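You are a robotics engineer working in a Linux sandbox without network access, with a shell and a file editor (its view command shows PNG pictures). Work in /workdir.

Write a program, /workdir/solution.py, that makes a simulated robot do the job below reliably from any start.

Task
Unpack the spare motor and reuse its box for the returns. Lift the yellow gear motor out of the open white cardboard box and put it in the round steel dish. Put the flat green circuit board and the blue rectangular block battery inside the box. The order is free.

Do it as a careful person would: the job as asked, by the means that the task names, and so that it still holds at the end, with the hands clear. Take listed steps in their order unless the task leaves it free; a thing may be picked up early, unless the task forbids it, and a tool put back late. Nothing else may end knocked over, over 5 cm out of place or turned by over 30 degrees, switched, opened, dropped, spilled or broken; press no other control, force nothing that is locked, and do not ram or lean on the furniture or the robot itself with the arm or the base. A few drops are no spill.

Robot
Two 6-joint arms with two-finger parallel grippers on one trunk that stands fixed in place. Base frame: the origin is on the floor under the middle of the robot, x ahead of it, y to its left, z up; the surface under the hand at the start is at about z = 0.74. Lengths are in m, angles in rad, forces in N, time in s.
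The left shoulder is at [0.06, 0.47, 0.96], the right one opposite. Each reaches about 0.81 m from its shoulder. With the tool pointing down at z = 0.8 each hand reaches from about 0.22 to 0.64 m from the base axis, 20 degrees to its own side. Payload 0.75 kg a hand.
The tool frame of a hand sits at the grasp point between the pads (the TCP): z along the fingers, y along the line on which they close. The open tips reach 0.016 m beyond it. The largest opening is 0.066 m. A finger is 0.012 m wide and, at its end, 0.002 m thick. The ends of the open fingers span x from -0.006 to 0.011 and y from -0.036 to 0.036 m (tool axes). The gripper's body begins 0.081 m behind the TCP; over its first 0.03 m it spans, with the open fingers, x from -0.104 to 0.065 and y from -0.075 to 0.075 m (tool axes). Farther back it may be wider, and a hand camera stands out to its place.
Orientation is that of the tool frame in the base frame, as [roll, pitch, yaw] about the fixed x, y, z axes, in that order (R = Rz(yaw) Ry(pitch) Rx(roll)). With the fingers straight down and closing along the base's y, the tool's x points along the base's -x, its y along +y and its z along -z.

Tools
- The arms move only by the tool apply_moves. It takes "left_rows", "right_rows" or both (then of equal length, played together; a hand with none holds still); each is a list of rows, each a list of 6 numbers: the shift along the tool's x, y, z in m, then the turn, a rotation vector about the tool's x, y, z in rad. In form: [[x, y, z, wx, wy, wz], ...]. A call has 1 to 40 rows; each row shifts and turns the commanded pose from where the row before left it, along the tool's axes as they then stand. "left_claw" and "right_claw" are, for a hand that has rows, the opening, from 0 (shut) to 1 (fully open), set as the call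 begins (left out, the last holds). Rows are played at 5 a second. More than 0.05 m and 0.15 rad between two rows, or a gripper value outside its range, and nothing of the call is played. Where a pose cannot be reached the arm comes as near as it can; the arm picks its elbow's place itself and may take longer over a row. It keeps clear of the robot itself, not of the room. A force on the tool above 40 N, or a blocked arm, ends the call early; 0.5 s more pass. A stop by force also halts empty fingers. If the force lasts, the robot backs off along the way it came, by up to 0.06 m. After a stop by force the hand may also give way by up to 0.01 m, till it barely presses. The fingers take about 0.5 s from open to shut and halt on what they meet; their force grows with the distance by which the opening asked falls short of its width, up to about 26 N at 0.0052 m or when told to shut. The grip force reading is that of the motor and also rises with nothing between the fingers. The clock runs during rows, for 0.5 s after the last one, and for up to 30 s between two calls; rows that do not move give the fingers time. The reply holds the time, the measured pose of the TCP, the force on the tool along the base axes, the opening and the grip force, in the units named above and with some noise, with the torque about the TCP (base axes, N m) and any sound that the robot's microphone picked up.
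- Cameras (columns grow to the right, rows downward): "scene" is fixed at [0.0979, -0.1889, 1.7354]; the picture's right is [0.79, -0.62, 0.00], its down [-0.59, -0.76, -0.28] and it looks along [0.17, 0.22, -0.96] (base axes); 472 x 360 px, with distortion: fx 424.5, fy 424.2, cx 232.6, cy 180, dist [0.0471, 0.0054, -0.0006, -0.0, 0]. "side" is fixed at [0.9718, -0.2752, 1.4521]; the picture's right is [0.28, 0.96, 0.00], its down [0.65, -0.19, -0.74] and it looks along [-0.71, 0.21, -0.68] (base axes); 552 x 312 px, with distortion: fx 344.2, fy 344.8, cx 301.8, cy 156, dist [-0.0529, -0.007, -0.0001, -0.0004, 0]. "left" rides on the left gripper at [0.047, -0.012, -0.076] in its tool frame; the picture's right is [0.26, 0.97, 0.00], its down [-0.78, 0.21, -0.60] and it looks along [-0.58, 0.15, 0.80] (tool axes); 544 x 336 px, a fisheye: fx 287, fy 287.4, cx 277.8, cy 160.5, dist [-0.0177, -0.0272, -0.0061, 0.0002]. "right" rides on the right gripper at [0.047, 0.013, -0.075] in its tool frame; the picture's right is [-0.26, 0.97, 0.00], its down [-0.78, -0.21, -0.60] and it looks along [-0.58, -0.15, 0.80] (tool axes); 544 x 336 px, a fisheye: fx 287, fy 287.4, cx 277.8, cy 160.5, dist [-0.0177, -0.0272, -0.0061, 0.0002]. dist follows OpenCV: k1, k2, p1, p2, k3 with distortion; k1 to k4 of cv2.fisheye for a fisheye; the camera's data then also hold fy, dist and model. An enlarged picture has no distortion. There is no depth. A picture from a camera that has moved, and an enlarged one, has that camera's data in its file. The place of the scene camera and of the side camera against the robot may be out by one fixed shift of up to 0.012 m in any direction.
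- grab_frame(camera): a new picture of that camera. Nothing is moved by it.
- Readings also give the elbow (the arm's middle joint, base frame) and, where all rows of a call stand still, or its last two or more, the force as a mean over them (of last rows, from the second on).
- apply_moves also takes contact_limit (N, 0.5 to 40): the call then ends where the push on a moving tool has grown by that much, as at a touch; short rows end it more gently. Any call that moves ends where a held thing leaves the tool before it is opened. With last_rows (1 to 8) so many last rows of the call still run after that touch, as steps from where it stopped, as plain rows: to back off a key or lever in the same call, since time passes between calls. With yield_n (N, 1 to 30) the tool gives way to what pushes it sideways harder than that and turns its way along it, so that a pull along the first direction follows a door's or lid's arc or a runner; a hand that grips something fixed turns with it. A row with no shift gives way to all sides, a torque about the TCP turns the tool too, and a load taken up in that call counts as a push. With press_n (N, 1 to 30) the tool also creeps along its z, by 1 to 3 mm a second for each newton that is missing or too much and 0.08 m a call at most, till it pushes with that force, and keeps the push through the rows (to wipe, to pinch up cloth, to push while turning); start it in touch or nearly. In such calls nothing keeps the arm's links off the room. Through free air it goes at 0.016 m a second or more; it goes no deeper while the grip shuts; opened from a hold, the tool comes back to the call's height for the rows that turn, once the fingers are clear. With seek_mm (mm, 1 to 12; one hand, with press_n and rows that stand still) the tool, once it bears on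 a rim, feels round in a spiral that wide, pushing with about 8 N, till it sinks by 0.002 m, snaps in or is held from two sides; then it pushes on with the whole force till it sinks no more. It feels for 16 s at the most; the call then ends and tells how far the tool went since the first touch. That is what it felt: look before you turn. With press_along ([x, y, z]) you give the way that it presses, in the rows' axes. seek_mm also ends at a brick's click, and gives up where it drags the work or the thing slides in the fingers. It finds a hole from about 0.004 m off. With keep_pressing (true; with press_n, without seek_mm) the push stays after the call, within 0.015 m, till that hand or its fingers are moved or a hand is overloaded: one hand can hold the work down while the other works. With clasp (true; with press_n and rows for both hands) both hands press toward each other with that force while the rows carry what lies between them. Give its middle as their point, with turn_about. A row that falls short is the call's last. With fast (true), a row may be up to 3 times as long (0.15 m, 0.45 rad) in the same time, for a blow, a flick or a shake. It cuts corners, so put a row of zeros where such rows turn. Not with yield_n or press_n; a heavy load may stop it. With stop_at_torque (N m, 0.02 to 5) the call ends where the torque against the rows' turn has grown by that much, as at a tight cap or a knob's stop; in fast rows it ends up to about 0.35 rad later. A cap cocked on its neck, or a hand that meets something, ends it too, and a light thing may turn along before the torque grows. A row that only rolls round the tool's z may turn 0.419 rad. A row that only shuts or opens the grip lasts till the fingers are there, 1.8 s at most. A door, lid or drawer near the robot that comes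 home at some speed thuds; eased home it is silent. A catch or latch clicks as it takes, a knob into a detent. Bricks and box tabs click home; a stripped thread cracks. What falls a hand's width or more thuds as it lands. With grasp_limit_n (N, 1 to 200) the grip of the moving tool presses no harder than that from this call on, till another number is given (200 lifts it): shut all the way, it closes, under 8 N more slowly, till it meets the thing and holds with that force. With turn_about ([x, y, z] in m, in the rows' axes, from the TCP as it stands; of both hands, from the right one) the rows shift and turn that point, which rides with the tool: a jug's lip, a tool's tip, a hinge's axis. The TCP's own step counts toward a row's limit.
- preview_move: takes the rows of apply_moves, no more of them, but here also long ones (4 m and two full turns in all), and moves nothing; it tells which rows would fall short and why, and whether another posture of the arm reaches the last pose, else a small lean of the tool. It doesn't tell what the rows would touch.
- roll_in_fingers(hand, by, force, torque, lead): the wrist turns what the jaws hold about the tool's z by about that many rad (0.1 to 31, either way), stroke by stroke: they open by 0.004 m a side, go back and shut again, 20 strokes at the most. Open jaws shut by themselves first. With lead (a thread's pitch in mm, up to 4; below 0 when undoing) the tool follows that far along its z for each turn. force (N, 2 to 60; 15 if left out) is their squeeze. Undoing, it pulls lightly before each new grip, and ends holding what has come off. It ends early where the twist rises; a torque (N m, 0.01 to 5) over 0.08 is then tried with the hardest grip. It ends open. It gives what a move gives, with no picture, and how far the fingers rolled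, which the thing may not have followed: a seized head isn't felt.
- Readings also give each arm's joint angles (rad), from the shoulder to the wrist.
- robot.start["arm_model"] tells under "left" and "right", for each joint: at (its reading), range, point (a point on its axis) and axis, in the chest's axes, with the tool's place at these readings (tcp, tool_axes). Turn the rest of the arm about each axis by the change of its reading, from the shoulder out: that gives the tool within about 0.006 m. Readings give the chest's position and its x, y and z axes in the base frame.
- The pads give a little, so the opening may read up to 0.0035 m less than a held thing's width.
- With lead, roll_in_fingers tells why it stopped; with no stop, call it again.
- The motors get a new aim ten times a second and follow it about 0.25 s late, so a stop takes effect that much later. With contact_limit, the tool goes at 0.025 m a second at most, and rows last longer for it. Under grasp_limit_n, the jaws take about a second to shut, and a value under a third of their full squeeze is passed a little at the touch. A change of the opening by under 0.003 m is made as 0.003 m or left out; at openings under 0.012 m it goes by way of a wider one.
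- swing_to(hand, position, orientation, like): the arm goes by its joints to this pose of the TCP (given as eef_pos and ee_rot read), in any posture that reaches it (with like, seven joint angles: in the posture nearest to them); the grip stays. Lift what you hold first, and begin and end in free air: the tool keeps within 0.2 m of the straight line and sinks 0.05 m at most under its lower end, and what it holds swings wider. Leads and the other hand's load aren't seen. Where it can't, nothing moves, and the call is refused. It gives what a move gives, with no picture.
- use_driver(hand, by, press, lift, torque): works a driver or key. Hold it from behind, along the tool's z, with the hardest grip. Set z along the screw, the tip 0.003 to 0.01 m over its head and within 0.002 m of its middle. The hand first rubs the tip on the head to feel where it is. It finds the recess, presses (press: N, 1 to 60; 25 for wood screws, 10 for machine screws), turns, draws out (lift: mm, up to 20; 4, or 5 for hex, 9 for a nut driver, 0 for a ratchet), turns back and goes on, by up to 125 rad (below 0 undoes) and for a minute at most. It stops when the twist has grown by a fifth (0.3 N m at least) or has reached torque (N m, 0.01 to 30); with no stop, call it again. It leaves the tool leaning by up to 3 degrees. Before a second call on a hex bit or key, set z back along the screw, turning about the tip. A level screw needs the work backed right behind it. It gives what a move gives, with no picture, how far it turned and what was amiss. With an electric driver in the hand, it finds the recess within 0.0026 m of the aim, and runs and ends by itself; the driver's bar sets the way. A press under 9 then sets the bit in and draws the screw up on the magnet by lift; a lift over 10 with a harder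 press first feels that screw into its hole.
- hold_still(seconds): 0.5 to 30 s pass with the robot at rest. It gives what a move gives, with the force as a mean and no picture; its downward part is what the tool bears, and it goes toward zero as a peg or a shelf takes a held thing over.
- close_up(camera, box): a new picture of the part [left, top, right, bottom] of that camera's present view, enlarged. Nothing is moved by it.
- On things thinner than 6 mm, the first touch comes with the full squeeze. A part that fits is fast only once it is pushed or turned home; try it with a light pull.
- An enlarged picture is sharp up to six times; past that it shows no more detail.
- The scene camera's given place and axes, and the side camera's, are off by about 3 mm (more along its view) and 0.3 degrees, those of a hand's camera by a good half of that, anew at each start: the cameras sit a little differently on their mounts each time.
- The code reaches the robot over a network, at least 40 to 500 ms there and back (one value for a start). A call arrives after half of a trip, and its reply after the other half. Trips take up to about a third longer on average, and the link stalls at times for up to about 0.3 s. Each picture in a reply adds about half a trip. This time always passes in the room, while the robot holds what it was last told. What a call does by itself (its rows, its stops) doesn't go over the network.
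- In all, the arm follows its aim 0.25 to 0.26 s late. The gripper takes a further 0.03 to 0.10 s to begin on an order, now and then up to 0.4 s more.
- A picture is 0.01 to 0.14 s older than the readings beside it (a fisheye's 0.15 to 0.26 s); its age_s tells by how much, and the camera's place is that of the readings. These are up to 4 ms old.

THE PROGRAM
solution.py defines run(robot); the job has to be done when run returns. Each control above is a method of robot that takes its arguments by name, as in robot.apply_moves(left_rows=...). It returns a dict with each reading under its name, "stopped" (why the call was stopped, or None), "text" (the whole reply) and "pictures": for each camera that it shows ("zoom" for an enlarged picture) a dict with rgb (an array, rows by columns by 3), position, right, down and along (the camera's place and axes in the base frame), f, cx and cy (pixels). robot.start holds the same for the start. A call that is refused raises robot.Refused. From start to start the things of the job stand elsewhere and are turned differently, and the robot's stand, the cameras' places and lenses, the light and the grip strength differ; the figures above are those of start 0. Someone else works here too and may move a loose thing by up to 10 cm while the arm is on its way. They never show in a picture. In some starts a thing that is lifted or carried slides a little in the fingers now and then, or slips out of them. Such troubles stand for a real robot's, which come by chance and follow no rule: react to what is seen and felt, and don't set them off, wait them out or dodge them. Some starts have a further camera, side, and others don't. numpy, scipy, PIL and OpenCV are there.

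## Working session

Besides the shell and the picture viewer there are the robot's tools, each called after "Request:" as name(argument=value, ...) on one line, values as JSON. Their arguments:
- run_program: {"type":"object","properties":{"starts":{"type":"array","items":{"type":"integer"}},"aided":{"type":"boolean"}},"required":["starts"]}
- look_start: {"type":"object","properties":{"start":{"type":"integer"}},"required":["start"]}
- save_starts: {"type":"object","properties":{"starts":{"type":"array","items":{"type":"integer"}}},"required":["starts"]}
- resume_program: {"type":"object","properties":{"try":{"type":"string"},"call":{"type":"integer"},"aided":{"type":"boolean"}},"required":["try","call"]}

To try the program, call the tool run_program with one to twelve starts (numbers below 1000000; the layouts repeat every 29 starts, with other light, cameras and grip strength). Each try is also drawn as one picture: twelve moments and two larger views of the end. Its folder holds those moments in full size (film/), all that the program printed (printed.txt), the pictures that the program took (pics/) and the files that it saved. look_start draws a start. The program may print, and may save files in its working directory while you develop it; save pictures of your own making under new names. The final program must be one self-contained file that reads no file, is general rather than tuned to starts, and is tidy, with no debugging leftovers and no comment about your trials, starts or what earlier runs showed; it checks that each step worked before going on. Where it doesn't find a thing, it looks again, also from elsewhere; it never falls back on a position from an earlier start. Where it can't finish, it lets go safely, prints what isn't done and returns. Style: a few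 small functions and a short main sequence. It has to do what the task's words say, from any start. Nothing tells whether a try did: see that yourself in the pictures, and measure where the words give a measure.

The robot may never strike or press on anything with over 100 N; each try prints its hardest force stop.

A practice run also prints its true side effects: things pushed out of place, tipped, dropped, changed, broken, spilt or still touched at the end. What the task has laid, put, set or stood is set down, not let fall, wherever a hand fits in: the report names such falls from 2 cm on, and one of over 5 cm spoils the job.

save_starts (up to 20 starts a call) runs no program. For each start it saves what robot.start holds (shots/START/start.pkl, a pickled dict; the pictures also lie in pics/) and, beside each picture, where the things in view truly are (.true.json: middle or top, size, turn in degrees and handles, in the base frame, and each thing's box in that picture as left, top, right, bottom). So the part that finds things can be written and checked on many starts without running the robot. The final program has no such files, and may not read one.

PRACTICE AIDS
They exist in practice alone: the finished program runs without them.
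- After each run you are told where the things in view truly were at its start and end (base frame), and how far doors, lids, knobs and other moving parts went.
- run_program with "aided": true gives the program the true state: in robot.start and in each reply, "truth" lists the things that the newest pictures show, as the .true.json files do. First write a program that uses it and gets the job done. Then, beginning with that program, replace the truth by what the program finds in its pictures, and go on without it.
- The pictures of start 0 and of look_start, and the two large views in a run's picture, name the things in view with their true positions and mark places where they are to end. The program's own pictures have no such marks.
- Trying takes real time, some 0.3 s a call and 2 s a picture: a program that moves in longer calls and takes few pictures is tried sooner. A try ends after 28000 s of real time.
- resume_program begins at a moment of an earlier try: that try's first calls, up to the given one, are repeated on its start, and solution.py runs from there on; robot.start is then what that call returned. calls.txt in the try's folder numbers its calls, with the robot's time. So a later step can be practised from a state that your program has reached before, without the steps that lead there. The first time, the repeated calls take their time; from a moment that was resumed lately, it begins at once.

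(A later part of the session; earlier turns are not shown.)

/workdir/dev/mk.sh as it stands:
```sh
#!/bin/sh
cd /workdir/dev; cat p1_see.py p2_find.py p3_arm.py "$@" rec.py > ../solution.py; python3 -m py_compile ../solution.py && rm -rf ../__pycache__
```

```bash
cd /workdir/dev && cat p5_act.py rec.py
```

```text
# ---------------------------------------------------------------- moving near things

CARRY = TABLE + BOX.size[2] + 0.025  # the level that fingers and loads stay above between places
DANGLE = 0.052                       # how far below the TCP a load may come to hang if it slides or pivots


def backed(arm, hand, height):
    """The hand drawn back along its fingers till the TCP is at this height."""
    return arm.leaning(hand @ frame((0, 0, (height - hand[2, 3]) / hand[2, 2])))


def above(arm, hand, level, aside=(0, 0)):
    """The hand shifted aside, and drawn back till its fingers and their load clear the level."""
    hand = hand @ frame((*aside, 0))
    hanging = hand[2, 3] - apply(hand, np.concatenate(arm.solids()))[:, 2].min()
    return backed(arm, hand, level + max(hanging, DANGLE if arm.load else 0))


def heights(start, end, stride):
    return np.linspace(start, end, int(abs(end - start) / stride) + 2)[1:]


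def lift(arm, height):
    goal = arm.leaning(nudged(arm.pose, np.r_[UP * height, 0, 0, 0]))
    arm.take_up_slack()
    arm.move(goal, 0.4 * height, still=0)
    return goal


def rise(arm):
    """Straight up off whatever the hand touches, then back along the fingers."""
    top = above(arm, arm.pose, CARRY)[2, 3]
    if arm.pose[2, 3] < top - 0.012:
        clear = lift(arm, 0.025)
        for height in heights(clear[2, 3], max(top, clear[2, 3]), 0.04):
            arm.step(backed(arm, clear, height), still=0)


def lower(arm, hand, early):
    """Along the fingers to the pose, in short steps; the way may end so much earlier."""
    arm.move(backed(arm, hand, arm.pose[2, 3] - 0.005), 0.004)
    for height in heights(arm.pose[2, 3], hand[2, 3] + 0.004, 0.014):
        arm.move(backed(arm, hand, height), 0.008, still=1)
        if arm.pose[2, 3] - height > 0.008:
            if arm.pose[2, 3] - hand[2, 3] > early:
                raise Trouble("something is in the hand's way")
            return
    arm.step(hand)


def alike(a, b):
    return np.linalg.norm(twist_between(a, b) / ([0.025] * 3 + [0.4] * 3)) < 1


def check(view, *things):
    for thing in filter(None, things):
        if not follow(view, thing):
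            thing.missed_at.append(thing.pose[:3, 3])
            raise Trouble(f"the {thing.name} doesn't show where it was")


def close_in(bench, arm, thing, hand, plan):
    """Brings the empty hand just over the thing. After each look at it, plan gives the pose to go to."""
    bench.make_way(arm)
    rise(arm)
    for level in (CARRY + 0.025, TABLE + (thing.holder or thing).bulk()[:, 2].max() + 0.028):
        arm.move(above(arm, hand, level, (0.015, 0)), width=0.066)
        check(arm.look(bench.table), thing.holder, thing)
        before, hand = hand, plan(hand)
        if not alike(before, hand):
            raise Moved(f"the {thing.name} lies otherwise than it did")
    return hand


# ---------------------------------------------------------------- the steps of the job

HOPELESS = 40  # the cost of a pose that isn't worth trying
DETOUR = 6     # the cost of handling a thing once more


def pick(bench, arm, thing, grasp):
    def plan(hand):
        cost, grasp = best_grasp(bench, arm, thing, 0 if hand[:3, 1] @ thing.pose[:3, 1] > 0 else np.pi)
        dbg('  grasp', round(cost, 1), grasp[:3, 3])  #D
        if cost > HOPELESS:
            raise Moved(f"the {thing.name} can't be grasped from here")
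        return thing.pose @ grasp
    hand = close_in(bench, arm, thing, thing.pose @ grasp, plan)
    arm.grip(opening(thing, thing.holder))
    lower(arm, hand, max(0.003, thing.size[2] - 0.034))
    hand = hand @ frame((np.linalg.inv(hand) @ arm.pose)[:3, 3] * (1, 0, 1))
    arm.grip(0)
    dbg('  gripped', thing.name, arm.width)  #D
    if not -0.006 < arm.width - thing.size[1] < 0.008:
        arm.grip(opening(thing, thing.holder))
        raise Trouble(f"the fingers missed the {thing.name}")
    arm.load, arm.hold = thing, np.linalg.inv(hand) @ thing.pose
    thing.pose = thing.holder = None
    rise(arm)


def leave_board(arm):
    """Opened around the board, the fingers would wedge in the box and lift it. So they first slide off it."""
    for _ in range(3):
        arm.grip(BOARD.size[1] + 0.0004)
        dbg('  slack', arm.width, arm.squeeze)  #D
        lift(arm, 0.015)
        arm.grip(opening(BOARD, BOX) + 0.001)
        arm.grip(BOARD.size[1] - 0.004)
        dbg('  narrowed', arm.width, arm.squeeze)  #D
        if arm.squeeze < 1:
            break


def set_down(arm, hand, holder):
    lower(arm, hand, 0.025)
    thing, arm.load = arm.load, None
    if thing is BOARD and holder is BOX:
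        leave_board(arm)
    else:
        arm.grip(arm.width + (0.01 if holder is BOX else 0.02))
    rise(arm)


def set_aside(bench, arm, taker):
    thing, hand = arm.load, best_relay(bench, arm, taker, arm.load)
    arm.move(above(arm, hand, CARRY))
    arm.move(above(arm, hand, TABLE + 0.04))
    arm.look(bench.table)
    set_down(arm, hand, None)
    thing.pose = hand @ arm.hold


def best_taker(bench, thing):
    """The arm that could best deliver the thing if it held it from straight above, after the cost of that."""
    hold = np.linalg.inv(grasps(thing, np.zeros(5)))
    return min(((best_delivery(bench, arm, thing, hold, JOBS[thing])[0], arm) for arm in bench.arms), key=lambda way: way[0])


def deliver(bench, arm):
    """Sets the arm's load down in its holder, or on the way where it can be taken better."""
    thing, holder = arm.load, JOBS[arm.load]
    least, taker = best_taker(bench, thing)
    cost, hand = best_delivery(bench, arm, thing, arm.hold, holder)
    dbg('  deliver', thing.name, round(cost, 1), 'ideal', round(least, 1), taker.side, 'lean', round(np.degrees(np.arccos(-hand[2, 2]))), hand[:3, 3])  #D
    if cost > least + DETOUR:
        return set_aside(bench, arm, taker)
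    past_fingers = np.array([[0, -0.1], [0.04, 0.1]]) * (1, np.sign(arm.shoulder[1]))
    lookouts = [above(arm, holder.pose @ hand, CARRY, aside) for aside in past_fingers]
    arm.move(min(lookouts, key=lambda pose: max(arm.stretch(pose), 0.565)))
    check(arm.look(bench.table), holder)
    hand = holder.pose @ hand
    arm.step(above(arm, hand, CARRY))
    set_down(arm, hand, holder)
    arm.move(above(arm, hand, CARRY + 0.025, (0.025, 0)), width=0.066)
    if not shows_inside(arm.look(bench.table), thing, holder):
        raise Trouble(f"the {thing.name} doesn't show in the {holder.name}")
    thing.holder = holder


def turn_board(bench, arm, angle):
    """Turns the board toward the angle where it lies, with both fingertips pressed on it."""
    sweep, width = np.clip(1.2 * angle, -0.7, 0.7), 0.044
    outward = heading(BOARD.pose[:3, 3] - arm.shoulder)
    tilts = np.arange(0, 0.8, 0.02)

    def plan(_):
        hands = frame(BOARD.pose[:3, 3]) @ tips_at(width, BOARD.legs + BOARD.size[2], 0, 0, outward - sweep / 2, tilts, 0)
        return hands[np.argmin(hand_cost(bench, arm, hands, BOARD, None) + (tilts / 0.45) ** 2)]
    hand = close_in(bench, arm, BOARD, plan(None), plan)
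    arm.grip(width)
    lower(arm, hand, 0.005)
    push = dict(press_n=8, press_along=(-arm.pose[2, :3]).tolist())
    arm.play([], 6, **push)
    pivot = arm.read_pose @ frame(PAD)
    pull = -0.012 * np.r_[np.cos(outward), np.sin(outward), 0]
    arm.play([nudged(pivot, np.r_[pull, UP * sweep] * part) @ frame(-PAD) for part in np.linspace(0.1, 1, 10)], **push)
    rise(arm)
    arm.move(above(arm, hand, CARRY, (0.015, 0)), width=0.066)
    check(arm.look(bench.table), BOARD)


def ways_to_fetch(bench, thing):
    """Cost, arm and grasp of each way; and by what angle the thing would have to be turned first."""
    least = best_taker(bench, thing)[0]
    for arm in bench.arms:
        outward = heading(thing.pose[:3, 3] - arm.shoulder) - heading(thing.pose[:3, 0])
        for yaw, free in [(0, False), (np.pi, False)] + [(outward, True)] * (thing is BOARD and not thing.holder):
            cost, grasp = best_grasp(bench, arm, thing, yaw, *[1.5] * free)
            angle = wrap(heading(grasp[:3, 1]) - np.pi / 2, np.pi) * free
            if cost < HOPELESS:
                hold = np.linalg.inv(frame(turn=-UP * angle) @ grasp)
                onward = min(best_delivery(bench, arm, thing, hold, JOBS[thing])[0], least + DETOUR)
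                repeats = sum(other is arm and alike(hand, thing.pose @ grasp) for other, hand in bench.tried)
                yield cost + onward + 4 * free + 3 * repeats, arm, grasp, angle


def advance(bench, thing):
    """Takes the thing one step on its way to its holder."""
    arm = next((arm for arm in bench.arms if arm.load is thing), None)
    for needed in [JOBS[thing]] + [thing] * (arm is None):
        if needed.pose is None:
            raise Trouble(f"the {needed.name} can't be found")
    if arm is None:
        ways = sorted(ways_to_fetch(bench, thing), key=lambda way: way[0])
        dbg('ways', thing.name, [(round(w[0], 1), w[1].side, round(np.degrees(w[3]))) for w in ways])  #D
        if not ways:
            raise Trouble(f"the {thing.name} can't be reached")
        _, arm, grasp, angle = ways[0]
        bench.tried.append((arm, thing.pose @ grasp))
        if abs(angle) > 0.1:
            return turn_board(bench, arm, angle)
        pick(bench, arm, thing, grasp)
    deliver(bench, arm)


# ---------------------------------------------------------------- the whole job

TOUR = ((0.30, 0.30, 0.95, 0.7), (0.33, 0.14, 0.93, -2.0), (0.40, 0.17, 0.93, -0.6))  # x, y, z, yaw of the left hand


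def undone():
    return [thing for thing, holder in JOBS.items() if thing.holder is not holder]


class Bench:
    """The arms, and maps of the wood's grain and of the clutter."""

    def __init__(self, robot):
        self.robot, self.arms = robot, [Arm(robot, side) for side in ("left", "right")]
        self.table = self.clutter = None
        self.tried = []  # the arm and the hand's pose of each grasp so far

    def make_way(self, worker=None):
        """Takes the other arms off to their sides."""
        for arm in self.arms:
            x, y, z = (0.24, 0.65, 0.905) if arm.load else (0.25, 1.0, 1.08)
            place = hand_pose((x, y * arm.shoulder[1], z), 0)
            if arm is not worker and arm.miss(place) > 0.05:
                if not arm.load and arm.width < 0.035:
                    arm.grip(0.04)
                rise(arm)
                arm.step(place, width=None if arm.load else 0.066)

    def lookouts(self, arm):
        """Poses from which the hand camera sees over the bench and into the holders."""
        side = np.sign(arm.shoulder[1])
        for x, y, z, yaw in TOUR:
            yield hand_pose((x, y * side, z), yaw * side)
        for holder in (BOX, DISH):
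            if holder.pose is not None:
                outward = holder.pose[:3, 3] - arm.shoulder
                if np.hypot(*outward[:2]) < 0.65:
                    yield above(arm, hand_pose(holder.pose[:3, 3], heading(outward)), CARRY + 0.04, (0.035, 0))

    def survey(self, thing):
        """Finds the things with the scene camera, and with the hand cameras where that isn't enough."""
        self.make_way()
        scene = scene_view(self.robot)
        wanted = THINGS if self.table is None else [BOX, DISH] + [thing] * all(arm.load is not thing for arm in self.arms)
        self.table = grain(scene)[0]
        missing = [other for other in wanted if not search(scene, other)]
        for arm in self.arms:
            for pose in self.lookouts(arm):
                if not arm.load and (missing or arm.looks < 3):
                    self.make_way(arm)
                    arm.step(pose)
                    view = arm.look(self.table)
                    missing = [other for other in missing if not search(view, other)]
        self.clutter = clutter_map(scene)


def search(view, thing):
    """Looks for the thing anywhere in the view, and returns whether it shows."""
    thing.pose, thing.holder, holder = None, None, JOBS.get(thing)
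    if not locate(view, thing) and holder and holder.pose is not None and shows_inside(view, thing, holder):
        thing.holder = holder
    return thing.pose is not None or thing.holder is not None


def work_on(bench, thing, steps=14):
    """Advances the thing till it is in its holder; after any trouble, the bench is surveyed anew."""
    for step in range(steps):
        try:
            if bench.clutter is None:
                bench.survey(thing)
            if thing in undone() and step < steps - 2:
                advance(bench, thing)
            for arm in bench.arms:
                if arm.load and step >= steps - 2:
                    set_aside(bench, arm, arm)
        except (Trouble, bench.robot.Refused) as trouble:
            print(f"Looking again: {trouble}.")
            dbg("TROUBLE", len(_LOG) - 1, trouble)  #D
            if not isinstance(trouble, Moved) or step % 3 == 2:
                bench.clutter = None


def run(robot):
    bench = Bench(robot)
    for thing in JOBS:
        if thing is MOTOR or MOTOR.holder is not BOX:
            work_on(bench, thing)
    bench.make_way()
    for thing in undone():
        print(f"Not done: the {thing.name} isn't in the {JOBS[thing].name}.")


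# ---- development recorder
import pickle as _pk, time as _tm
np.set_printoptions(precision=4, suppress=True, linewidth=170)
_LOG = []; _F = None
def dbg(*a):
    a = [str(x).replace('np.float64', '').replace('np.', '') for x in a]
    global _F
    _F = _F or open('dbg.txt', 'w'); print(*a, file=_F); _F.flush()
class _Rec:
    def __init__(s, r): s.r = r; s.start = r.start; s.Refused = r.Refused; _LOG.append(('start', {}, r.start))
    def __getattr__(s, n):
        def f(**k):
            out = getattr(s.r, n)(**k); _LOG.append((n, k, out))
            odd = [l for l in out['text'].split('\n') if n == 'apply_moves' and not l.startswith(('left_', 'right_', 't:', 'chest', 'left joints', 'right joints'))]
            if odd or out['stopped']: dbg('  call', len(_LOG) - 1, out['stopped'], odd)
            return out
        return f
_NAMES = {'box': 'spares box', 'dish': 'steel parts dish', 'circuit board': 'blinker kit board', 'motor': 'gear motor', 'battery': 'block battery'}
def _truth(name):
    tr = _LOG[-1][2].get('truth') or []
    if isinstance(tr, dict): tr = tr.get('things', [])
    return next((t for t in tr if t['name'] == _NAMES[name]), None)
def compare(thing):
    t = next((x for n, k, o in _LOG[:-10:-1] for x in (o.get('truth') or []) if x['name'] == _NAMES[thing.name]), None)
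    if t and thing.pose is not None:
        dbg('      err', thing.name, ((thing.pose[:2, 3] - t['centre'][:2]) * 1e3).round(1), round(np.degrees(wrap(heading(thing.pose[:3, 0]) - np.radians(t['yaw']), np.pi / 2))), 'true', t['centre'], t['yaw'], t['tilt'])
_run = run
def run(robot):
    t = _tm.time()
    try: _run(_Rec(robot))
    finally:
        dbg('real time', round(_tm.time() - t), 'calls', len(_LOG)); _pk.dump(_LOG, open('log.pkl', 'wb'))
```

```bash
cd /workdir/dev && ./mk.sh p4_plan.py p5_act.py && cp ../solution.py build_022.py && cat ev.py
```

```text
"""events of aided runs: slides in the fingers, things moved by others"""
import sys,pickle,glob,numpy as np
from scipy.spatial.transform import Rotation as R
N={'gear motor':'motor','blinker kit board':'board','block battery':'batt','spares box':'box','steel parts dish':'dish'}
import builtins
def print(*a):
    global NL; NL+=1
    if NL<16 or "END" in a[0]: builtins.print(*a)
for d in sorted(glob.glob('../runs/'+sys.argv[1]+'*')):
    NL=0; L=pickle.load(open(d+'/log.pkl','rb')); print(d.split('/')[-1],len(L)); last={}; held=None; line=''
    for i,(n,k,o) in enumerate(L):
        tr={N[t['name']]:t for t in o.get('truth',[]) if t['name'] in N}
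        if 't' not in o: continue
        side='left' if 'left_rows' in k else 'right'
        p=np.array(o[side+'_eef_pos']); Rm=R.from_euler('xyz',o[side+'_ee_rot']).as_matrix(); w=o[side+'_grip_width']; f=o[side+'_finger_force']
        now=min((m for m in('motor','board','batt') if m in tr and (f>8 or m==held and k.get(side+'_claw') is None) and w>.008 and np.linalg.norm(tr[m]['centre']-p)<.05),key=lambda m:np.linalg.norm(tr[m]['centre']-p),default=None)
        if now:
            rel=Rm.T@(np.array(tr[now]['centre'])-p)*1e3
            if now!=held: line='  hold %s@%d w%.1f f%.0f rel%s:'%(now,i,w*1e3,f,rel.round(0)); r0=rel; t0=o['t']
            elif np.linalg.norm((rel-r0)*(.5,.5,1))>1.8: line+=' %d:%s t%s'%(i,rel.round(0),tr[now].get('tilt')); r0=rel
        elif held: print(line,'end %d %.0fs'%(i,o['t']-t0),'SLIP' if w<.008 or o['stopped'] else '')
        for m,t in tr.items():
            if m in last and m not in(now,held):
                dd=np.linalg.norm(np.array(t['centre'])-last[m][0]['centre']); dy=(t.get('yaw',0)-last[m][0].get('yaw',0)+180)%360-180
                if dd>.004 or abs(dy)>6: print('  moved',m,'calls',last[m][1],i,'by %.0fmm %.0fdeg'%(dd*1e3,dy),'to',t['centre'],t.get('tilt'),'hand %.0f>%.0fmm'%(last[m][2]*1e3,np.linalg.norm(p-last[m][0]['centre'])*1e3))
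            last[m]=(t,i,np.linalg.norm(p-t['centre']))
        held=now
    print('  END',{m:(t[0]['centre'],t[0].get('tilt')) for m,t in last.items()})
```

Request:
run_program(starts=[22,24,23,19,21,25,0,2,4,12], aided=true)

```text
start 22: the program ran to its end; ended at 221 s after 151 calls; force stops 0; side effects: none; picture: runs/022_start22/film.png
truly, at the start (base frame, m): gear motor middle [0.294, 0.183, 0.766], turned -29.0 degrees; parts dish top [0.281, 0.455, 0.754], turned 102.0 degrees; blinker kit board middle [0.586, 0.193, 0.746], turned 92.0 degrees; spares box middle [0.293, 0.186, 0.788], turned -29.0 degrees; block battery middle [0.329, -0.162, 0.764], turned 135.0 degrees; soldering iron middle [0.456, 0.386, 0.78], turned -90.0 degrees; motor axle middle [0.295, 0.159, 0.763], turned to -0.0 degrees (shut 0.0, open 360.0); red probe middle [0.428, 0.035, 0.745], turned -90.0 degrees; iron stand middle [0.455, 0.372, 0.763], turned -90.0 degrees; steel parts dish middle [0.281, 0.455, 0.761], turned 102.0 degrees; foam pad middle [0.293, 0.186, 0.748], turned -29.0 degrees; black probe middle [0.47, 0.035, 0.745], turned -90.0 degrees; tin of brass wool middle [0.54, 0.365, 0.755], turned -90.0 degrees; red test lead middle [0.44, -0.144, 0.746]; green rechargeable cell middle [0.446, 0.15, 0.748], turned -90.0 degrees; black test lead plug middle [0.51, -0.13, 0.779], turned -90.0 degrees
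truly, at the end (base frame, m): gear motor middle [0.289, 0.462, 0.766], turned 95.0 degrees; parts dish top [0.281, 0.455, 0.754], turned 102.0 degrees; blinker kit board middle [0.292, 0.184, 0.753], turned 63.0 degrees; spares box middle [0.293, 0.186, 0.788], turned -29.0 degrees; block battery middle [0.266, 0.201, 0.761], turned 61.0 degrees; steel parts dish middle [0.281, 0.455, 0.761], turned 102.0 degrees; soldering iron middle [0.456, 0.386, 0.78], turned -90.0 degrees; iron stand middle [0.455, 0.372, 0.763], turned -90.0 degrees; push switch middle [0.507, -0.428, 0.779], turned -180.0 degrees; supply lead plug middle [0.463, 0.619, 0.768], turned -90.0 degrees; spares box lid middle [0.28, -0.25, 0.744], turned -90.0 degrees; push switch middle [0.52, -0.429, 0.777], turned 7.0 degrees; LED lamp board middle [0.455, 0.6, 0.749], turned -90.0 degrees; push switch bin middle [0.52, -0.427, 0.765], turned -90.0 degrees; iron cord middle [0.533, 0.475, 0.751]; supply lead middle [0.532, 0.589, 0.76]
truly, parts that move: motor axle turns from 0 (shut) to 360 (open) degrees: -0 at the start, -0 to -0 on the way, -0 at the end; front case latch turns from 0 (shut) to 178 (open) degrees: 178 at the start, 178 to 178 on the way, 178 at the end; meter dial turns from 0 (shut) to 270 (open) degrees: 0 at the start, 0 to 0 on the way, 0 at the end; switch plunger slides from 0 (shut) to 2 (open) mm: -0 at the start, -0 to -0 on the way, -0 at the end; voltage dial turns from 0 (shut) to 270 (open) degrees: 0 at the start, 0 to 0 on the way, 0 at the end; heat dial turns from 0 (shut) to 270 (open) degrees: 0 at the start, 0 to 0 on the way, 0 at the end; station power key slides from 0 (shut) to 2 (open) mm: -0 at the start, -0 to -0 on the way, -0 at the end; fan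 power key slides from 0 (shut) to 2 (open) mm: -0 at the start, -0 to -0 on the way, -0 at the end

start 24: the program ran to its end; ended at 235 s after 155 calls; force stops 0; side effects: none; picture: runs/022_start24/film.png
truly, at the start (base frame, m): gear motor middle [0.274, -0.102, 0.766], turned -170.0 degrees; parts dish top [0.352, 0.117, 0.754], turned -23.0 degrees; blinker kit board middle [0.605, -0.173, 0.746], turned 175.0 degrees; spares box middle [0.277, -0.104, 0.788], turned -170.0 degrees; block battery middle [0.318, -0.372, 0.764], turned -49.0 degrees; motor axle middle [0.258, -0.085, 0.763], turned to -0.0 degrees (shut 0.0, open 360.0); steel parts dish middle [0.352, 0.117, 0.761], turned -23.0 degrees; foam pad middle [0.277, -0.104, 0.748], turned -170.0 degrees; soldering iron middle [0.506, 0.036, 0.78], turned -90.0 degrees; red probe middle [0.478, -0.315, 0.745], turned -90.0 degrees; black probe middle [0.52, -0.315, 0.745], turned -90.0 degrees; black test lead plug middle [0.56, -0.48, 0.779], turned -90.0 degrees; iron stand middle [0.505, 0.022, 0.763], turned -90.0 degrees; red test lead plug middle [0.56, -0.51, 0.779], turned -90.0 degrees; red test lead middle [0.49, -0.494, 0.746]; black test lead middle [0.552, -0.428, 0.746]
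truly, at the end (base frame, m): gear motor middle [0.352, 0.121, 0.766], turned -122.0 degrees; parts dish top [0.352, 0.117, 0.754], turned -23.0 degrees; blinker kit board middle [0.266, -0.103, 0.755], turned -85.0 degrees; spares box middle [0.277, -0.104, 0.788], turned -170.0 degrees; block battery middle [0.303, -0.086, 0.756], turned 102.0 degrees; microfibre cloth middle [0.339, 0.558, 0.761], its own corners [[0.384, 0.661, 0.743], [0.42, 0.545, 0.743], [0.289, 0.428, 0.743], [0.339, 0.617, 0.804]], 28% lying open; spares box lid middle [0.33, -0.6, 0.744], turned -90.0 degrees; nail brush middle [0.5, 0.42, 0.757], turned -80.0 degrees; red test lead middle [0.49, -0.494, 0.746]; red probe middle [0.478, -0.315, 0.745], turned -90.0 degrees; black test lead plug middle [0.56, -0.48, 0.779], turned -90.0 degrees; red test lead plug middle [0.56, -0.51, 0.779], turned -90.0 degrees; black test lead middle [0.552, -0.428, 0.746]; black probe middle [0.52, -0.315, 0.745], turned -90.0 degrees
truly, parts that move: motor axle turns from 0 (shut) to 360 (open) degrees: -0 at the start, -0 to -0 on the way, -0 at the end; meter dial turns from 0 (shut) to 270 (open) degrees: 0 at the start, 0 to 0 on the way, 0 at the end; voltage dial turns from 0 (shut) to 270 (open) degrees: 0 at the start, 0 to 0 on the way, 0 at the end; supply power key slides from 0 (shut) to 2 (open) mm: -0 at the start, -0 to -0 on the way, -0 at the end

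start 23: the program ran to its end; ended at 276 s after 202 calls; force stops 2, the hardest at 40 N; side effects: none; picture: runs/022_start23/film.png
truly, at the start (base frame, m): gear motor middle [0.315, -0.066, 0.766], turned 62.0 degrees; parts dish top [0.587, 0.147, 0.754], turned -4.0 degrees; blinker kit board middle [0.631, -0.277, 0.746], turned 57.0 degrees; spares box middle [0.312, -0.067, 0.788], turned 62.0 degrees; block battery middle [0.371, -0.206, 0.764], turned -71.0 degrees; foam pad middle [0.312, -0.067, 0.748], turned 62.0 degrees; red probe middle [0.398, -0.278, 0.745], turned -135.0 degrees; black probe middle [0.428, -0.308, 0.745], turned -135.0 degrees; black test lead plug middle [0.34, -0.453, 0.779], turned -135.0 degrees
truly, at the end (base frame, m): gear motor middle [0.587, 0.148, 0.766], turned 59.0 degrees; parts dish top [0.587, 0.147, 0.754], turned -4.0 degrees; blinker kit board middle [0.312, -0.07, 0.753], turned -23.0 degrees; spares box middle [0.312, -0.066, 0.788], turned 62.0 degrees; block battery middle [0.326, -0.039, 0.76], turned 156.0 degrees; red test lead plug middle [0.318, -0.474, 0.779], turned -135.0 degrees; black test lead plug middle [0.34, -0.453, 0.779], turned -135.0 degrees; meter dial middle [0.364, -0.499, 0.778], turned to 0.0 degrees (shut 0.0, open 270.0); red test lead middle [0.28, -0.413, 0.746]; multimeter middle [0.371, -0.506, 0.758], turned -135.0 degrees; black test lead middle [0.37, -0.41, 0.746]; new carbon filter middle [0.271, -0.599, 0.745], turned -135.0 degrees; push switch middle [0.14, -0.647, 0.774], turned -46.0 degrees; push switch middle [0.159, -0.665, 0.775], turned -133.0 degrees; push switch middle [0.15, -0.661, 0.775], turned -123.0 degrees; push switch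 middle [0.127, -0.661, 0.779], turned 135.0 degrees
truly, parts that move: meter dial turns from 0 (shut) to 270 (open) degrees: 0 at the start, 0 to 0 on the way, 0 at the end; front case latch turns from 0 (shut) to 178 (open) degrees: 178 at the start, 178 to 178 on the way, 178 at the end; kitchen scale tare button slides from 0 (shut) to 2 (open) mm: -0 at the start, -0 to -0 on the way, -0 at the end; switch plunger slides from 0 (shut) to 2 (open) mm: -0 at the start, -0 to -0 on the way, -0 at the end; motor axle turns from 0 (shut) to 360 (open) degrees: -0 at the start, -0 to -0 on the way, -0 at the end; tester power key slides from 0 (shut) to 2 (open) mm: -0 at the start, -0 to -0 on the way, -0 at the end; fan power key slides from 0 (shut) to 2 (open) mm: -0 at the start, -0 to -0 on the way, -0 at the end; fan rotor turns from 0 (shut) to 360 (open) degrees: 1.1 at the start, 1.1 to 1.1 on the way, 1.1 at the end
Looking again: stopped in row 3 (right hand): the force on the tool passed its limit at 40 N (the readings are from after the stop); the commanded pose is now the measured one.
Looking again: stopped in row 2 (right hand): the force on the tool passed its limit at 40 N (the readings are from after the stop); the commanded pose is now the measured one.

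start 19: the program ran to its end; ended at 283 s after 174 calls; force stops 0; side effects: none; picture: runs/022_start19/film.png
truly, at the start (base frame, m): gear motor middle [0.279, -0.044, 0.766], turned 104.0 degrees; parts dish top [0.322, 0.122, 0.754], turned -168.0 degrees; blinker kit board middle [0.552, -0.015, 0.746], turned 100.0 degrees; spares box middle [0.278, -0.047, 0.788], turned 104.0 degrees; block battery middle [0.344, -0.189, 0.764], turned -108.0 degrees; foam pad middle [0.278, -0.047, 0.748], turned 104.0 degrees; red probe middle [0.428, -0.165, 0.745], turned -90.0 degrees; green rechargeable cell middle [0.446, -0.05, 0.748], turned -90.0 degrees; black probe middle [0.47, -0.165, 0.745], turned -90.0 degrees; orange rechargeable cell middle [0.461, -0.05, 0.748], turned -90.0 degrees; blue rechargeable cell middle [0.476, -0.05, 0.748], turned -90.0 degrees; cell tray middle [0.47, -0.05, 0.744], turned -90.0 degrees; purple rechargeable cell middle [0.491, -0.05, 0.748], turned -90.0 degrees; steel parts dish middle [0.322, 0.122, 0.761], turned -168.0 degrees; black test lead middle [0.502, -0.278, 0.746]; black test lead plug middle [0.51, -0.33, 0.779], turned -90.0 degrees
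truly, at the end (base frame, m): gear motor middle [0.326, 0.112, 0.766], turned 34.0 degrees; parts dish top [0.322, 0.122, 0.754], turned -168.0 degrees; blinker kit board middle [0.28, -0.046, 0.753], turned 14.0 degrees; spares box middle [0.277, -0.048, 0.788], turned 104.0 degrees; block battery middle [0.283, -0.078, 0.761], turned -166.0 degrees; spares box lid middle [0.28, -0.45, 0.744], turned -90.0 degrees; supply lead plug middle [0.463, 0.419, 0.768], turned -90.0 degrees; nail brush middle [0.45, 0.57, 0.757], turned -80.0 degrees; LED lamp board middle [0.455, 0.4, 0.749], turned -90.0 degrees; microfibre cloth middle [0.289, 0.708, 0.761], its own corners [[0.334, 0.811, 0.743], [0.37, 0.695, 0.743], [0.239, 0.578, 0.743], [0.289, 0.767, 0.804]], 28% lying open; red test lead middle [0.44, -0.344, 0.746]; red test lead plug middle [0.51, -0.36, 0.779], turned -90.0 degrees; black test lead plug middle [0.51, -0.33, 0.779], turned -90.0 degrees; supply lead middle [0.532, 0.39, 0.76]; cross screwdriver middle [0.525, 0.55, 0.755], turned -86.0 degrees; push switch bin middle [0.52, -0.627, 0.765], turned -90.0 degrees
truly, parts that move: voltage dial turns from 0 (shut) to 270 (open) degrees: 0 at the start, 0 to 0 on the way, 0 at the end; heat dial turns from 0 (shut) to 270 (open) degrees: 0 at the start, 0 to 0 on the way, 0 at the end; station power key slides from 0 (shut) to 2 (open) mm: -0 at the start, -0 to -0 on the way, -0 at the end; meter dial turns from 0 (shut) to 270 (open) degrees: 0 at the start, 0 to 0 on the way, 0 at the end; motor axle turns from 0 (shut) to 360 (open) degrees: -0 at the start, -0 to -0 on the way, -0 at the end

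start 21: the program ran to its end; ended at 248 s after 177 calls; force stops 0; side effects: none; picture: runs/022_start21/film.png
truly, at the start (base frame, m): gear motor middle [0.258, -0.18, 0.766], turned -175.0 degrees; parts dish top [0.293, 0.145, 0.754], turned -162.0 degrees; blinker kit board middle [0.446, -0.01, 0.746], turned -2.0 degrees; spares box middle [0.261, -0.182, 0.788], turned -175.0 degrees; block battery middle [0.267, -0.363, 0.764], turned 38.0 degrees; soldering iron middle [0.456, 0.136, 0.78], turned -90.0 degrees; steel parts dish middle [0.293, 0.145, 0.761], turned -162.0 degrees; iron stand middle [0.455, 0.122, 0.763], turned -90.0 degrees; green rechargeable cell middle [0.446, -0.1, 0.748], turned -90.0 degrees; orange rechargeable cell middle [0.461, -0.1, 0.748], turned -90.0 degrees; blue rechargeable cell middle [0.476, -0.1, 0.748], turned -90.0 degrees; cell tray middle [0.47, -0.1, 0.744], turned -90.0 degrees; purple rechargeable cell middle [0.491, -0.1, 0.748], turned -90.0 degrees; tin of brass wool middle [0.54, 0.115, 0.755], turned -90.0 degrees; reel of solder middle [0.557, 0.05, 0.755], turned 150.0 degrees; foam pad middle [0.261, -0.182, 0.748], turned -175.0 degrees
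truly, at the end (base frame, m): gear motor middle [0.302, 0.143, 0.766], turned 73.0 degrees; parts dish top [0.293, 0.144, 0.754], turned -162.0 degrees; blinker kit board middle [0.254, -0.185, 0.753], turned 94.0 degrees; spares box middle [0.263, -0.181, 0.788], turned -176.0 degrees; block battery middle [0.292, -0.179, 0.758], turned 95.0 degrees; spares box lid middle [0.28, -0.5, 0.744], turned -90.0 degrees; microfibre cloth middle [0.289, 0.658, 0.761], its own corners [[0.334, 0.761, 0.743], [0.37, 0.645, 0.743], [0.239, 0.528, 0.743], [0.289, 0.717, 0.804]], 28% lying open; nail brush middle [0.45, 0.52, 0.757], turned -80.0 degrees; supply lead plug middle [0.463, 0.369, 0.768], turned -90.0 degrees; red test lead middle [0.44, -0.394, 0.746]; LED lamp board middle [0.455, 0.35, 0.749], turned -90.0 degrees; red test lead plug middle [0.51, -0.41, 0.779], turned -90.0 degrees; black test lead plug middle [0.51, -0.38, 0.779], turned -90.0 degrees; cross screwdriver middle [0.525, 0.5, 0.755], turned -86.0 degrees; supply lead middle [0.532, 0.339, 0.76]; meter dial middle [0.56, -0.395, 0.778], turned to 0.0 degrees (shut 0.0, open 270.0)
truly, parts that move: meter dial turns from 0 (shut) to 270 (open) degrees: 0 at the start, 0 to 0 on the way, 0 at the end; voltage dial turns from 0 (shut) to 270 (open) degrees: 0 at the start, 0 to 0 on the way, 0 at the end; supply power key slides from 0 (shut) to 2 (open) mm: -0 at the start, -0 to -0 on the way, -0 at the end; heat dial turns from 0 (shut) to 270 (open) degrees: 0 at the start, 0 to 0 on the way, 0 at the end; station power key slides from 0 (shut) to 2 (open) mm: -0 at the start, -0 to -0 on the way, -0 at the end; motor axle turns from 0 (shut) to 360 (open) degrees: -0 at the start, -0 to -0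 on the way, -0 at the end
Looking again: the dish doesn't show where it was.
Looking again: the circuit board doesn't show where it was.

start 25: the program ran to its end; ended at 267 s after 154 calls; force stops 0; side effects: none; picture: runs/022_start25/film.png
truly, at the start (base frame, m): gear motor middle [0.293, 0.131, 0.766], turned 74.0 degrees; parts dish top [0.342, 0.37, 0.754], turned -105.0 degrees; blinker kit board middle [0.639, 0.149, 0.746], turned -10.0 degrees; spares box middle [0.29, 0.129, 0.788], turned 74.0 degrees; block battery middle [0.314, -0.197, 0.764], turned -10.0 degrees; foam pad middle [0.29, 0.129, 0.748], turned 74.0 degrees; red probe middle [0.478, -0.015, 0.745], turned -90.0 degrees; black probe middle [0.52, -0.015, 0.745], turned -90.0 degrees; green rechargeable cell middle [0.496, 0.1, 0.748], turned -90.0 degrees; red test lead middle [0.49, -0.194, 0.746]; orange rechargeable cell middle [0.511, 0.1, 0.748], turned -90.0 degrees; steel parts dish middle [0.342, 0.37, 0.761], turned -105.0 degrees; spares box lid middle [0.33, -0.3, 0.744], turned -90.0 degrees; blue rechargeable cell middle [0.526, 0.1, 0.748], turned -90.0 degrees; cell tray middle [0.52, 0.1, 0.744], turned -90.0 degrees; black test lead plug middle [0.56, -0.18, 0.779], turned -90.0 degrees
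truly, at the end (base frame, m): gear motor middle [0.35, 0.37, 0.766], turned 68.0 degrees; parts dish top [0.342, 0.37, 0.754], turned -105.0 degrees; blinker kit board middle [0.287, 0.119, 0.756], turned -13.0 degrees; spares box middle [0.286, 0.121, 0.788], turned 75.0 degrees; block battery middle [0.283, 0.129, 0.785], turned 162.0 degrees; steel parts dish middle [0.342, 0.37, 0.761], turned -105.0 degrees; spares box lid middle [0.33, -0.3, 0.744], turned -90.0 degrees; supply lead plug middle [0.513, 0.569, 0.768], turned -90.0 degrees; soldering iron middle [0.506, 0.336, 0.78], turned -90.0 degrees; LED lamp board middle [0.505, 0.55, 0.749], turned -90.0 degrees; iron stand middle [0.505, 0.322, 0.763], turned -90.0 degrees
truly, parts that move: switch plunger slides from 0 (shut) to 2 (open) mm: -0 at the start, -0 to -0 on the way, -0 at the end; motor axle turns from 0 (shut) to 360 (open) degrees: -0 at the start, -0 to -0 on the way, -0 at the end; meter dial turns from 0 (shut) to 270 (open) degrees: 0 at the start, 0 to 0 on the way, 0 at the end; fan power key slides from 0 (shut) to 2 (open) mm: -0 at the start, -0 to -0 on the way, -0 at the end

start 0: the program ran to its end; ended at 245 s after 153 calls; force stops 0; side effects: none; picture: runs/022_start0/film.png
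truly, at the start (base frame, m): gear motor middle [0.383, -0.118, 0.766], turned 173.0 degrees; parts dish top [0.278, 0.113, 0.754], turned -13.0 degrees; blinker kit board middle [0.621, -0.073, 0.746], turned -120.0 degrees; spares box middle [0.385, -0.12, 0.788], turned 173.0 degrees; block battery middle [0.303, -0.242, 0.764], turned 82.0 degrees; steel parts dish middle [0.278, 0.113, 0.761], turned -13.0 degrees; foam pad middle [0.385, -0.12, 0.748], turned 173.0 degrees; red probe middle [0.478, -0.215, 0.745], turned -90.0 degrees; black probe middle [0.52, -0.215, 0.745], turned -90.0 degrees; green rechargeable cell middle [0.496, -0.1, 0.748], turned -90.0 degrees; soldering iron middle [0.506, 0.136, 0.78], turned -90.0 degrees; orange rechargeable cell middle [0.511, -0.1, 0.748], turned -90.0 degrees; black test lead plug middle [0.56, -0.38, 0.779], turned -90.0 degrees; red test lead middle [0.49, -0.394, 0.746]; blue rechargeable cell middle [0.526, -0.1, 0.748], turned -90.0 degrees; black test lead middle [0.552, -0.328, 0.746]
truly, at the end (base frame, m): gear motor middle [0.288, 0.115, 0.766], turned 78.0 degrees; parts dish top [0.278, 0.113, 0.754], turned -13.0 degrees; blinker kit board middle [0.384, -0.12, 0.756], turned -99.0 degrees; spares box middle [0.383, -0.12, 0.788], turned 173.0 degrees; block battery middle [0.371, -0.126, 0.784], turned 82.0 degrees; spares box lid middle [0.33, -0.5, 0.744], turned -90.0 degrees; microfibre cloth middle [0.339, 0.658, 0.761], its own corners [[0.384, 0.761, 0.743], [0.42, 0.645, 0.743], [0.289, 0.528, 0.743], [0.339, 0.717, 0.804]], 28% lying open; nail brush middle [0.5, 0.52, 0.757], turned -80.0 degrees; supply lead plug middle [0.513, 0.369, 0.768], turned -90.0 degrees; red test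 lead middle [0.49, -0.394, 0.746]; LED lamp board middle [0.505, 0.35, 0.749], turned -90.0 degrees; red test lead plug middle [0.56, -0.41, 0.779], turned -90.0 degrees; black test lead plug middle [0.56, -0.38, 0.779], turned -90.0 degrees
truly, parts that move: voltage dial turns from 0 (shut) to 270 (open) degrees: 0 at the start, 0 to 0 on the way, 0 at the end; heat dial turns from 0 (shut) to 270 (open) degrees: 0 at the start, 0 to 0 on the way, 0 at the end; motor axle turns from 0 (shut) to 360 (open) degrees: -0 at the start, -0 to -0 on the way, -0 at the end

start 2: the program ran to its end; ended at 291 s after 154 calls; force stops 0; side effects: none; picture: runs/022_start2/film.png
truly, at the start (base frame, m): gear motor middle [0.358, -0.091, 0.766], turned 38.0 degrees; parts dish top [0.302, 0.16, 0.754], turned 164.0 degrees; blinker kit board middle [0.506, 0.026, 0.746], turned -163.0 degrees; spares box middle [0.355, -0.091, 0.788], turned 38.0 degrees; block battery middle [0.335, -0.269, 0.764], turned 24.0 degrees; foam pad middle [0.355, -0.091, 0.748], turned 38.0 degrees; red probe middle [0.478, -0.165, 0.745], turned -90.0 degrees; black probe middle [0.52, -0.165, 0.745], turned -90.0 degrees; steel parts dish middle [0.302, 0.16, 0.761], turned 164.0 degrees; red test lead middle [0.49, -0.344, 0.746]; black test lead plug middle [0.56, -0.33, 0.779], turned -90.0 degrees; black test lead middle [0.552, -0.278, 0.746]; green rechargeable cell middle [0.496, -0.05, 0.748], turned -90.0 degrees; red test lead plug middle [0.56, -0.36, 0.779], turned -90.0 degrees; orange rechargeable cell middle [0.511, -0.05, 0.748], turned -90.0 degrees; blue rechargeable cell middle [0.526, -0.05, 0.748], turned -90.0 degrees
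truly, at the end (base frame, m): gear motor middle [0.291, 0.159, 0.766], turned -114.0 degrees; parts dish top [0.302, 0.16, 0.754], turned 164.0 degrees; blinker kit board middle [0.36, -0.087, 0.753], turned -51.0 degrees; spares box middle [0.354, -0.091, 0.788], turned 38.0 degrees; block battery middle [0.33, -0.108, 0.759], turned 127.0 degrees; spares box lid middle [0.33, -0.45, 0.744], turned -90.0 degrees; microfibre cloth middle [0.339, 0.708, 0.761], its own corners [[0.384, 0.811, 0.743], [0.42, 0.695, 0.743], [0.289, 0.578, 0.743], [0.339, 0.767, 0.804]], 28% lying open; supply lead plug middle [0.513, 0.419, 0.768], turned -90.0 degrees; nail brush middle [0.5, 0.57, 0.757], turned -80.0 degrees; LED lamp board middle [0.505, 0.4, 0.749], turned -90.0 degrees; red test lead middle [0.49, -0.344, 0.746]; red test lead plug middle [0.56, -0.36, 0.779], turned -90.0 degrees; motor axle middle [0.268, 0.156, 0.763], turned to -0.0 degrees (shut 0.0, open 360.0)
truly, parts that move: voltage dial turns from 0 (shut) to 270 (open) degrees: 0 at the start, 0 to 0 on the way, 0 at the end; meter dial turns from 0 (shut) to 270 (open) degrees: 0 at the start, 0 to 0 on the way, 0 at the end; motor axle turns from 0 (shut) to 360 (open) degrees: -0 at the start, -0 to -0 on the way, -0 at the end

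start 4: the program ran to its end; ended at 319 s after 208 calls; force stops 0; side effects: none; picture: runs/022_start4/film.png
truly, at the start (base frame, m): gear motor middle [0.27, -0.114, 0.766], turned -16.0 degrees; parts dish top [0.272, 0.09, 0.754], turned -129.0 degrees; blinker kit board middle [0.52, -0.035, 0.746], turned -90.0 degrees; spares box middle [0.268, -0.111, 0.788], turned -16.0 degrees; block battery middle [0.343, -0.247, 0.764], turned -23.0 degrees; steel parts dish middle [0.272, 0.09, 0.761], turned -129.0 degrees; soldering iron middle [0.456, 0.136, 0.78], turned -90.0 degrees; motor axle middle [0.276, -0.136, 0.763], turned to -0.0 degrees (shut 0.0, open 360.0); iron stand middle [0.455, 0.122, 0.763], turned -90.0 degrees; red probe middle [0.428, -0.215, 0.745], turned -90.0 degrees; green rechargeable cell middle [0.446, -0.1, 0.748], turned -90.0 degrees; foam pad middle [0.268, -0.111, 0.748], turned -16.0 degrees; orange rechargeable cell middle [0.461, -0.1, 0.748], turned -90.0 degrees; black probe middle [0.47, -0.215, 0.745], turned -90.0 degrees; blue rechargeable cell middle [0.476, -0.1, 0.748], turned -90.0 degrees; cell tray middle [0.47, -0.1, 0.744], turned -90.0 degrees
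truly, at the end (base frame, m): gear motor middle [0.286, 0.088, 0.766], turned 51.0 degrees; parts dish top [0.272, 0.09, 0.754], turned -129.0 degrees; blinker kit board middle [0.272, -0.109, 0.756], turned -106.0 degrees; spares box middle [0.267, -0.115, 0.788], turned -16.0 degrees; block battery middle [0.267, -0.118, 0.786], turned 73.0 degrees; spares box lid middle [0.28, -0.5, 0.744], turned -90.0 degrees; microfibre cloth middle [0.289, 0.658, 0.761], its own corners [[0.334, 0.761, 0.743], [0.37, 0.645, 0.743], [0.239, 0.528, 0.743], [0.289, 0.717, 0.804]], 28% lying open; nail brush middle [0.45, 0.52, 0.757], turned -80.0 degrees; supply lead plug middle [0.463, 0.369, 0.768], turned -90.0 degrees; red test lead middle [0.44, -0.394, 0.746]; red test lead plug middle [0.51, -0.41, 0.779], turned -90.0 degrees; LED lamp board middle [0.455, 0.35, 0.749], turned -90.0 degrees; black test lead plug middle [0.51, -0.38, 0.779], turned -90.0 degrees; cross screwdriver middle [0.525, 0.5, 0.755], turned -86.0 degrees; meter dial middle [0.56, -0.395, 0.778], turned to 0.0 degrees (shut 0.0, open 270.0); black test lead middle [0.502, -0.328, 0.746]
truly, parts that move: motor axle turns from 0 (shut) to 360 (open) degrees: -0 at the start, -0 to -0 on the way, -0 at the end; meter dial turns from 0 (shut) to 270 (open) degrees: 0 at the start, 0 to 0 on the way, 0 at the end; voltage dial turns from 0 (shut) to 270 (open) degrees: 0 at the start, 0 to 0 on the way, 0 at the end; supply power key slides from 0 (shut) to 2 (open) mm: -0 at the start, -0 to -0 on the way, -0 at the end; heat dial turns from 0 (shut) to 270 (open) degrees: 0 at the start, 0 to 0 on the way, 0 at the end; station power key slides from 0 (shut) to 2 (open) mm: -0 at the start, -0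 to -0 on the way, -0 at the end; fan power key slides from 0 (shut) to 2 (open) mm: -0 at the start, -0 to -0 on the way, -0 at the end; fan rotor turns from 0 (shut) to 360 (open) degrees: 0 at the start, 0 to 0 on the way, 0 at the end
Looking again: the circuit board doesn't show where it was.

start 12: the program ran to its end; ended at 328 s after 224 calls; force stops 0; side effects: none; picture: runs/022_start12/film.png
truly, at the start (base frame, m): gear motor middle [0.416, -0.079, 0.766], turned 107.0 degrees; parts dish top [0.544, 0.141, 0.754], turned 98.0 degrees; blinker kit board middle [0.636, -0.281, 0.746], turned 118.0 degrees; spares box middle [0.414, -0.082, 0.788], turned 107.0 degrees; block battery middle [0.218, -0.228, 0.764], turned 128.0 degrees; red probe middle [0.398, -0.278, 0.745], turned -135.0 degrees; black probe middle [0.428, -0.308, 0.745], turned -135.0 degrees; black test lead plug middle [0.34, -0.453, 0.779], turned -135.0 degrees; green rechargeable cell middle [0.492, -0.209, 0.748], turned -135.0 degrees; orange rechargeable cell middle [0.502, -0.22, 0.748], turned -135.0 degrees; black test lead middle [0.37, -0.41, 0.746]; blue rechargeable cell middle [0.513, -0.23, 0.748], turned -135.0 degrees; foam pad middle [0.414, -0.082, 0.748], turned 107.0 degrees; red test lead middle [0.28, -0.413, 0.746]; red test lead plug middle [0.318, -0.474, 0.779], turned -135.0 degrees; cell tray middle [0.509, -0.226, 0.744], turned -135.0 degrees
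truly, at the end (base frame, m): gear motor middle [0.554, 0.144, 0.766], turned 53.0 degrees; parts dish top [0.544, 0.141, 0.754], turned 98.0 degrees; blinker kit board middle [0.415, -0.076, 0.756], turned -161.0 degrees; spares box middle [0.412, -0.082, 0.788], turned 106.0 degrees; block battery middle [0.426, -0.085, 0.784], turned 16.0 degrees; red test lead plug middle [0.318, -0.474, 0.779], turned -135.0 degrees; black test lead plug middle [0.34, -0.453, 0.779], turned -135.0 degrees; meter dial middle [0.364, -0.499, 0.778], turned to 0.0 degrees (shut 0.0, open 270.0); red test lead middle [0.28, -0.413, 0.746]; multimeter middle [0.371, -0.506, 0.758], turned -135.0 degrees; new carbon filter middle [0.271, -0.599, 0.745], turned -135.0 degrees; black test lead middle [0.37, -0.41, 0.746]; push switch middle [0.14, -0.647, 0.774], turned -46.0 degrees; push switch middle [0.159, -0.665, 0.775], turned -133.0 degrees; push switch middle [0.15, -0.661, 0.775], turned -123.0 degrees; push switch middle [0.127, -0.661, 0.779], turned 135.0 degrees
truly, parts that move: meter dial turns from 0 (shut) to 270 (open) degrees: 0 at the start, 0 to 0 on the way, 0 at the end; front case latch turns from 0 (shut) to 178 (open) degrees: 178 at the start, 178 to 178 on the way, 178 at the end; kitchen scale tare button slides from 0 (shut) to 2 (open) mm: -0 at the start, -0 to -0 on the way, -0 at the end; switch plunger slides from 0 (shut) to 2 (open) mm: -0 at the start, -0 to -0 on the way, -0 at the end; motor axle turns from 0 (shut) to 360 (open) degrees: -0 at the start, -0 to -0 on the way, -0 at the end; fan power key slides from 0 (shut) to 2 (open) mm: -0 at the start, -0 to -0 on the way, -0 at the end
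Looking again: the circuit board lies otherwise than it did.
```

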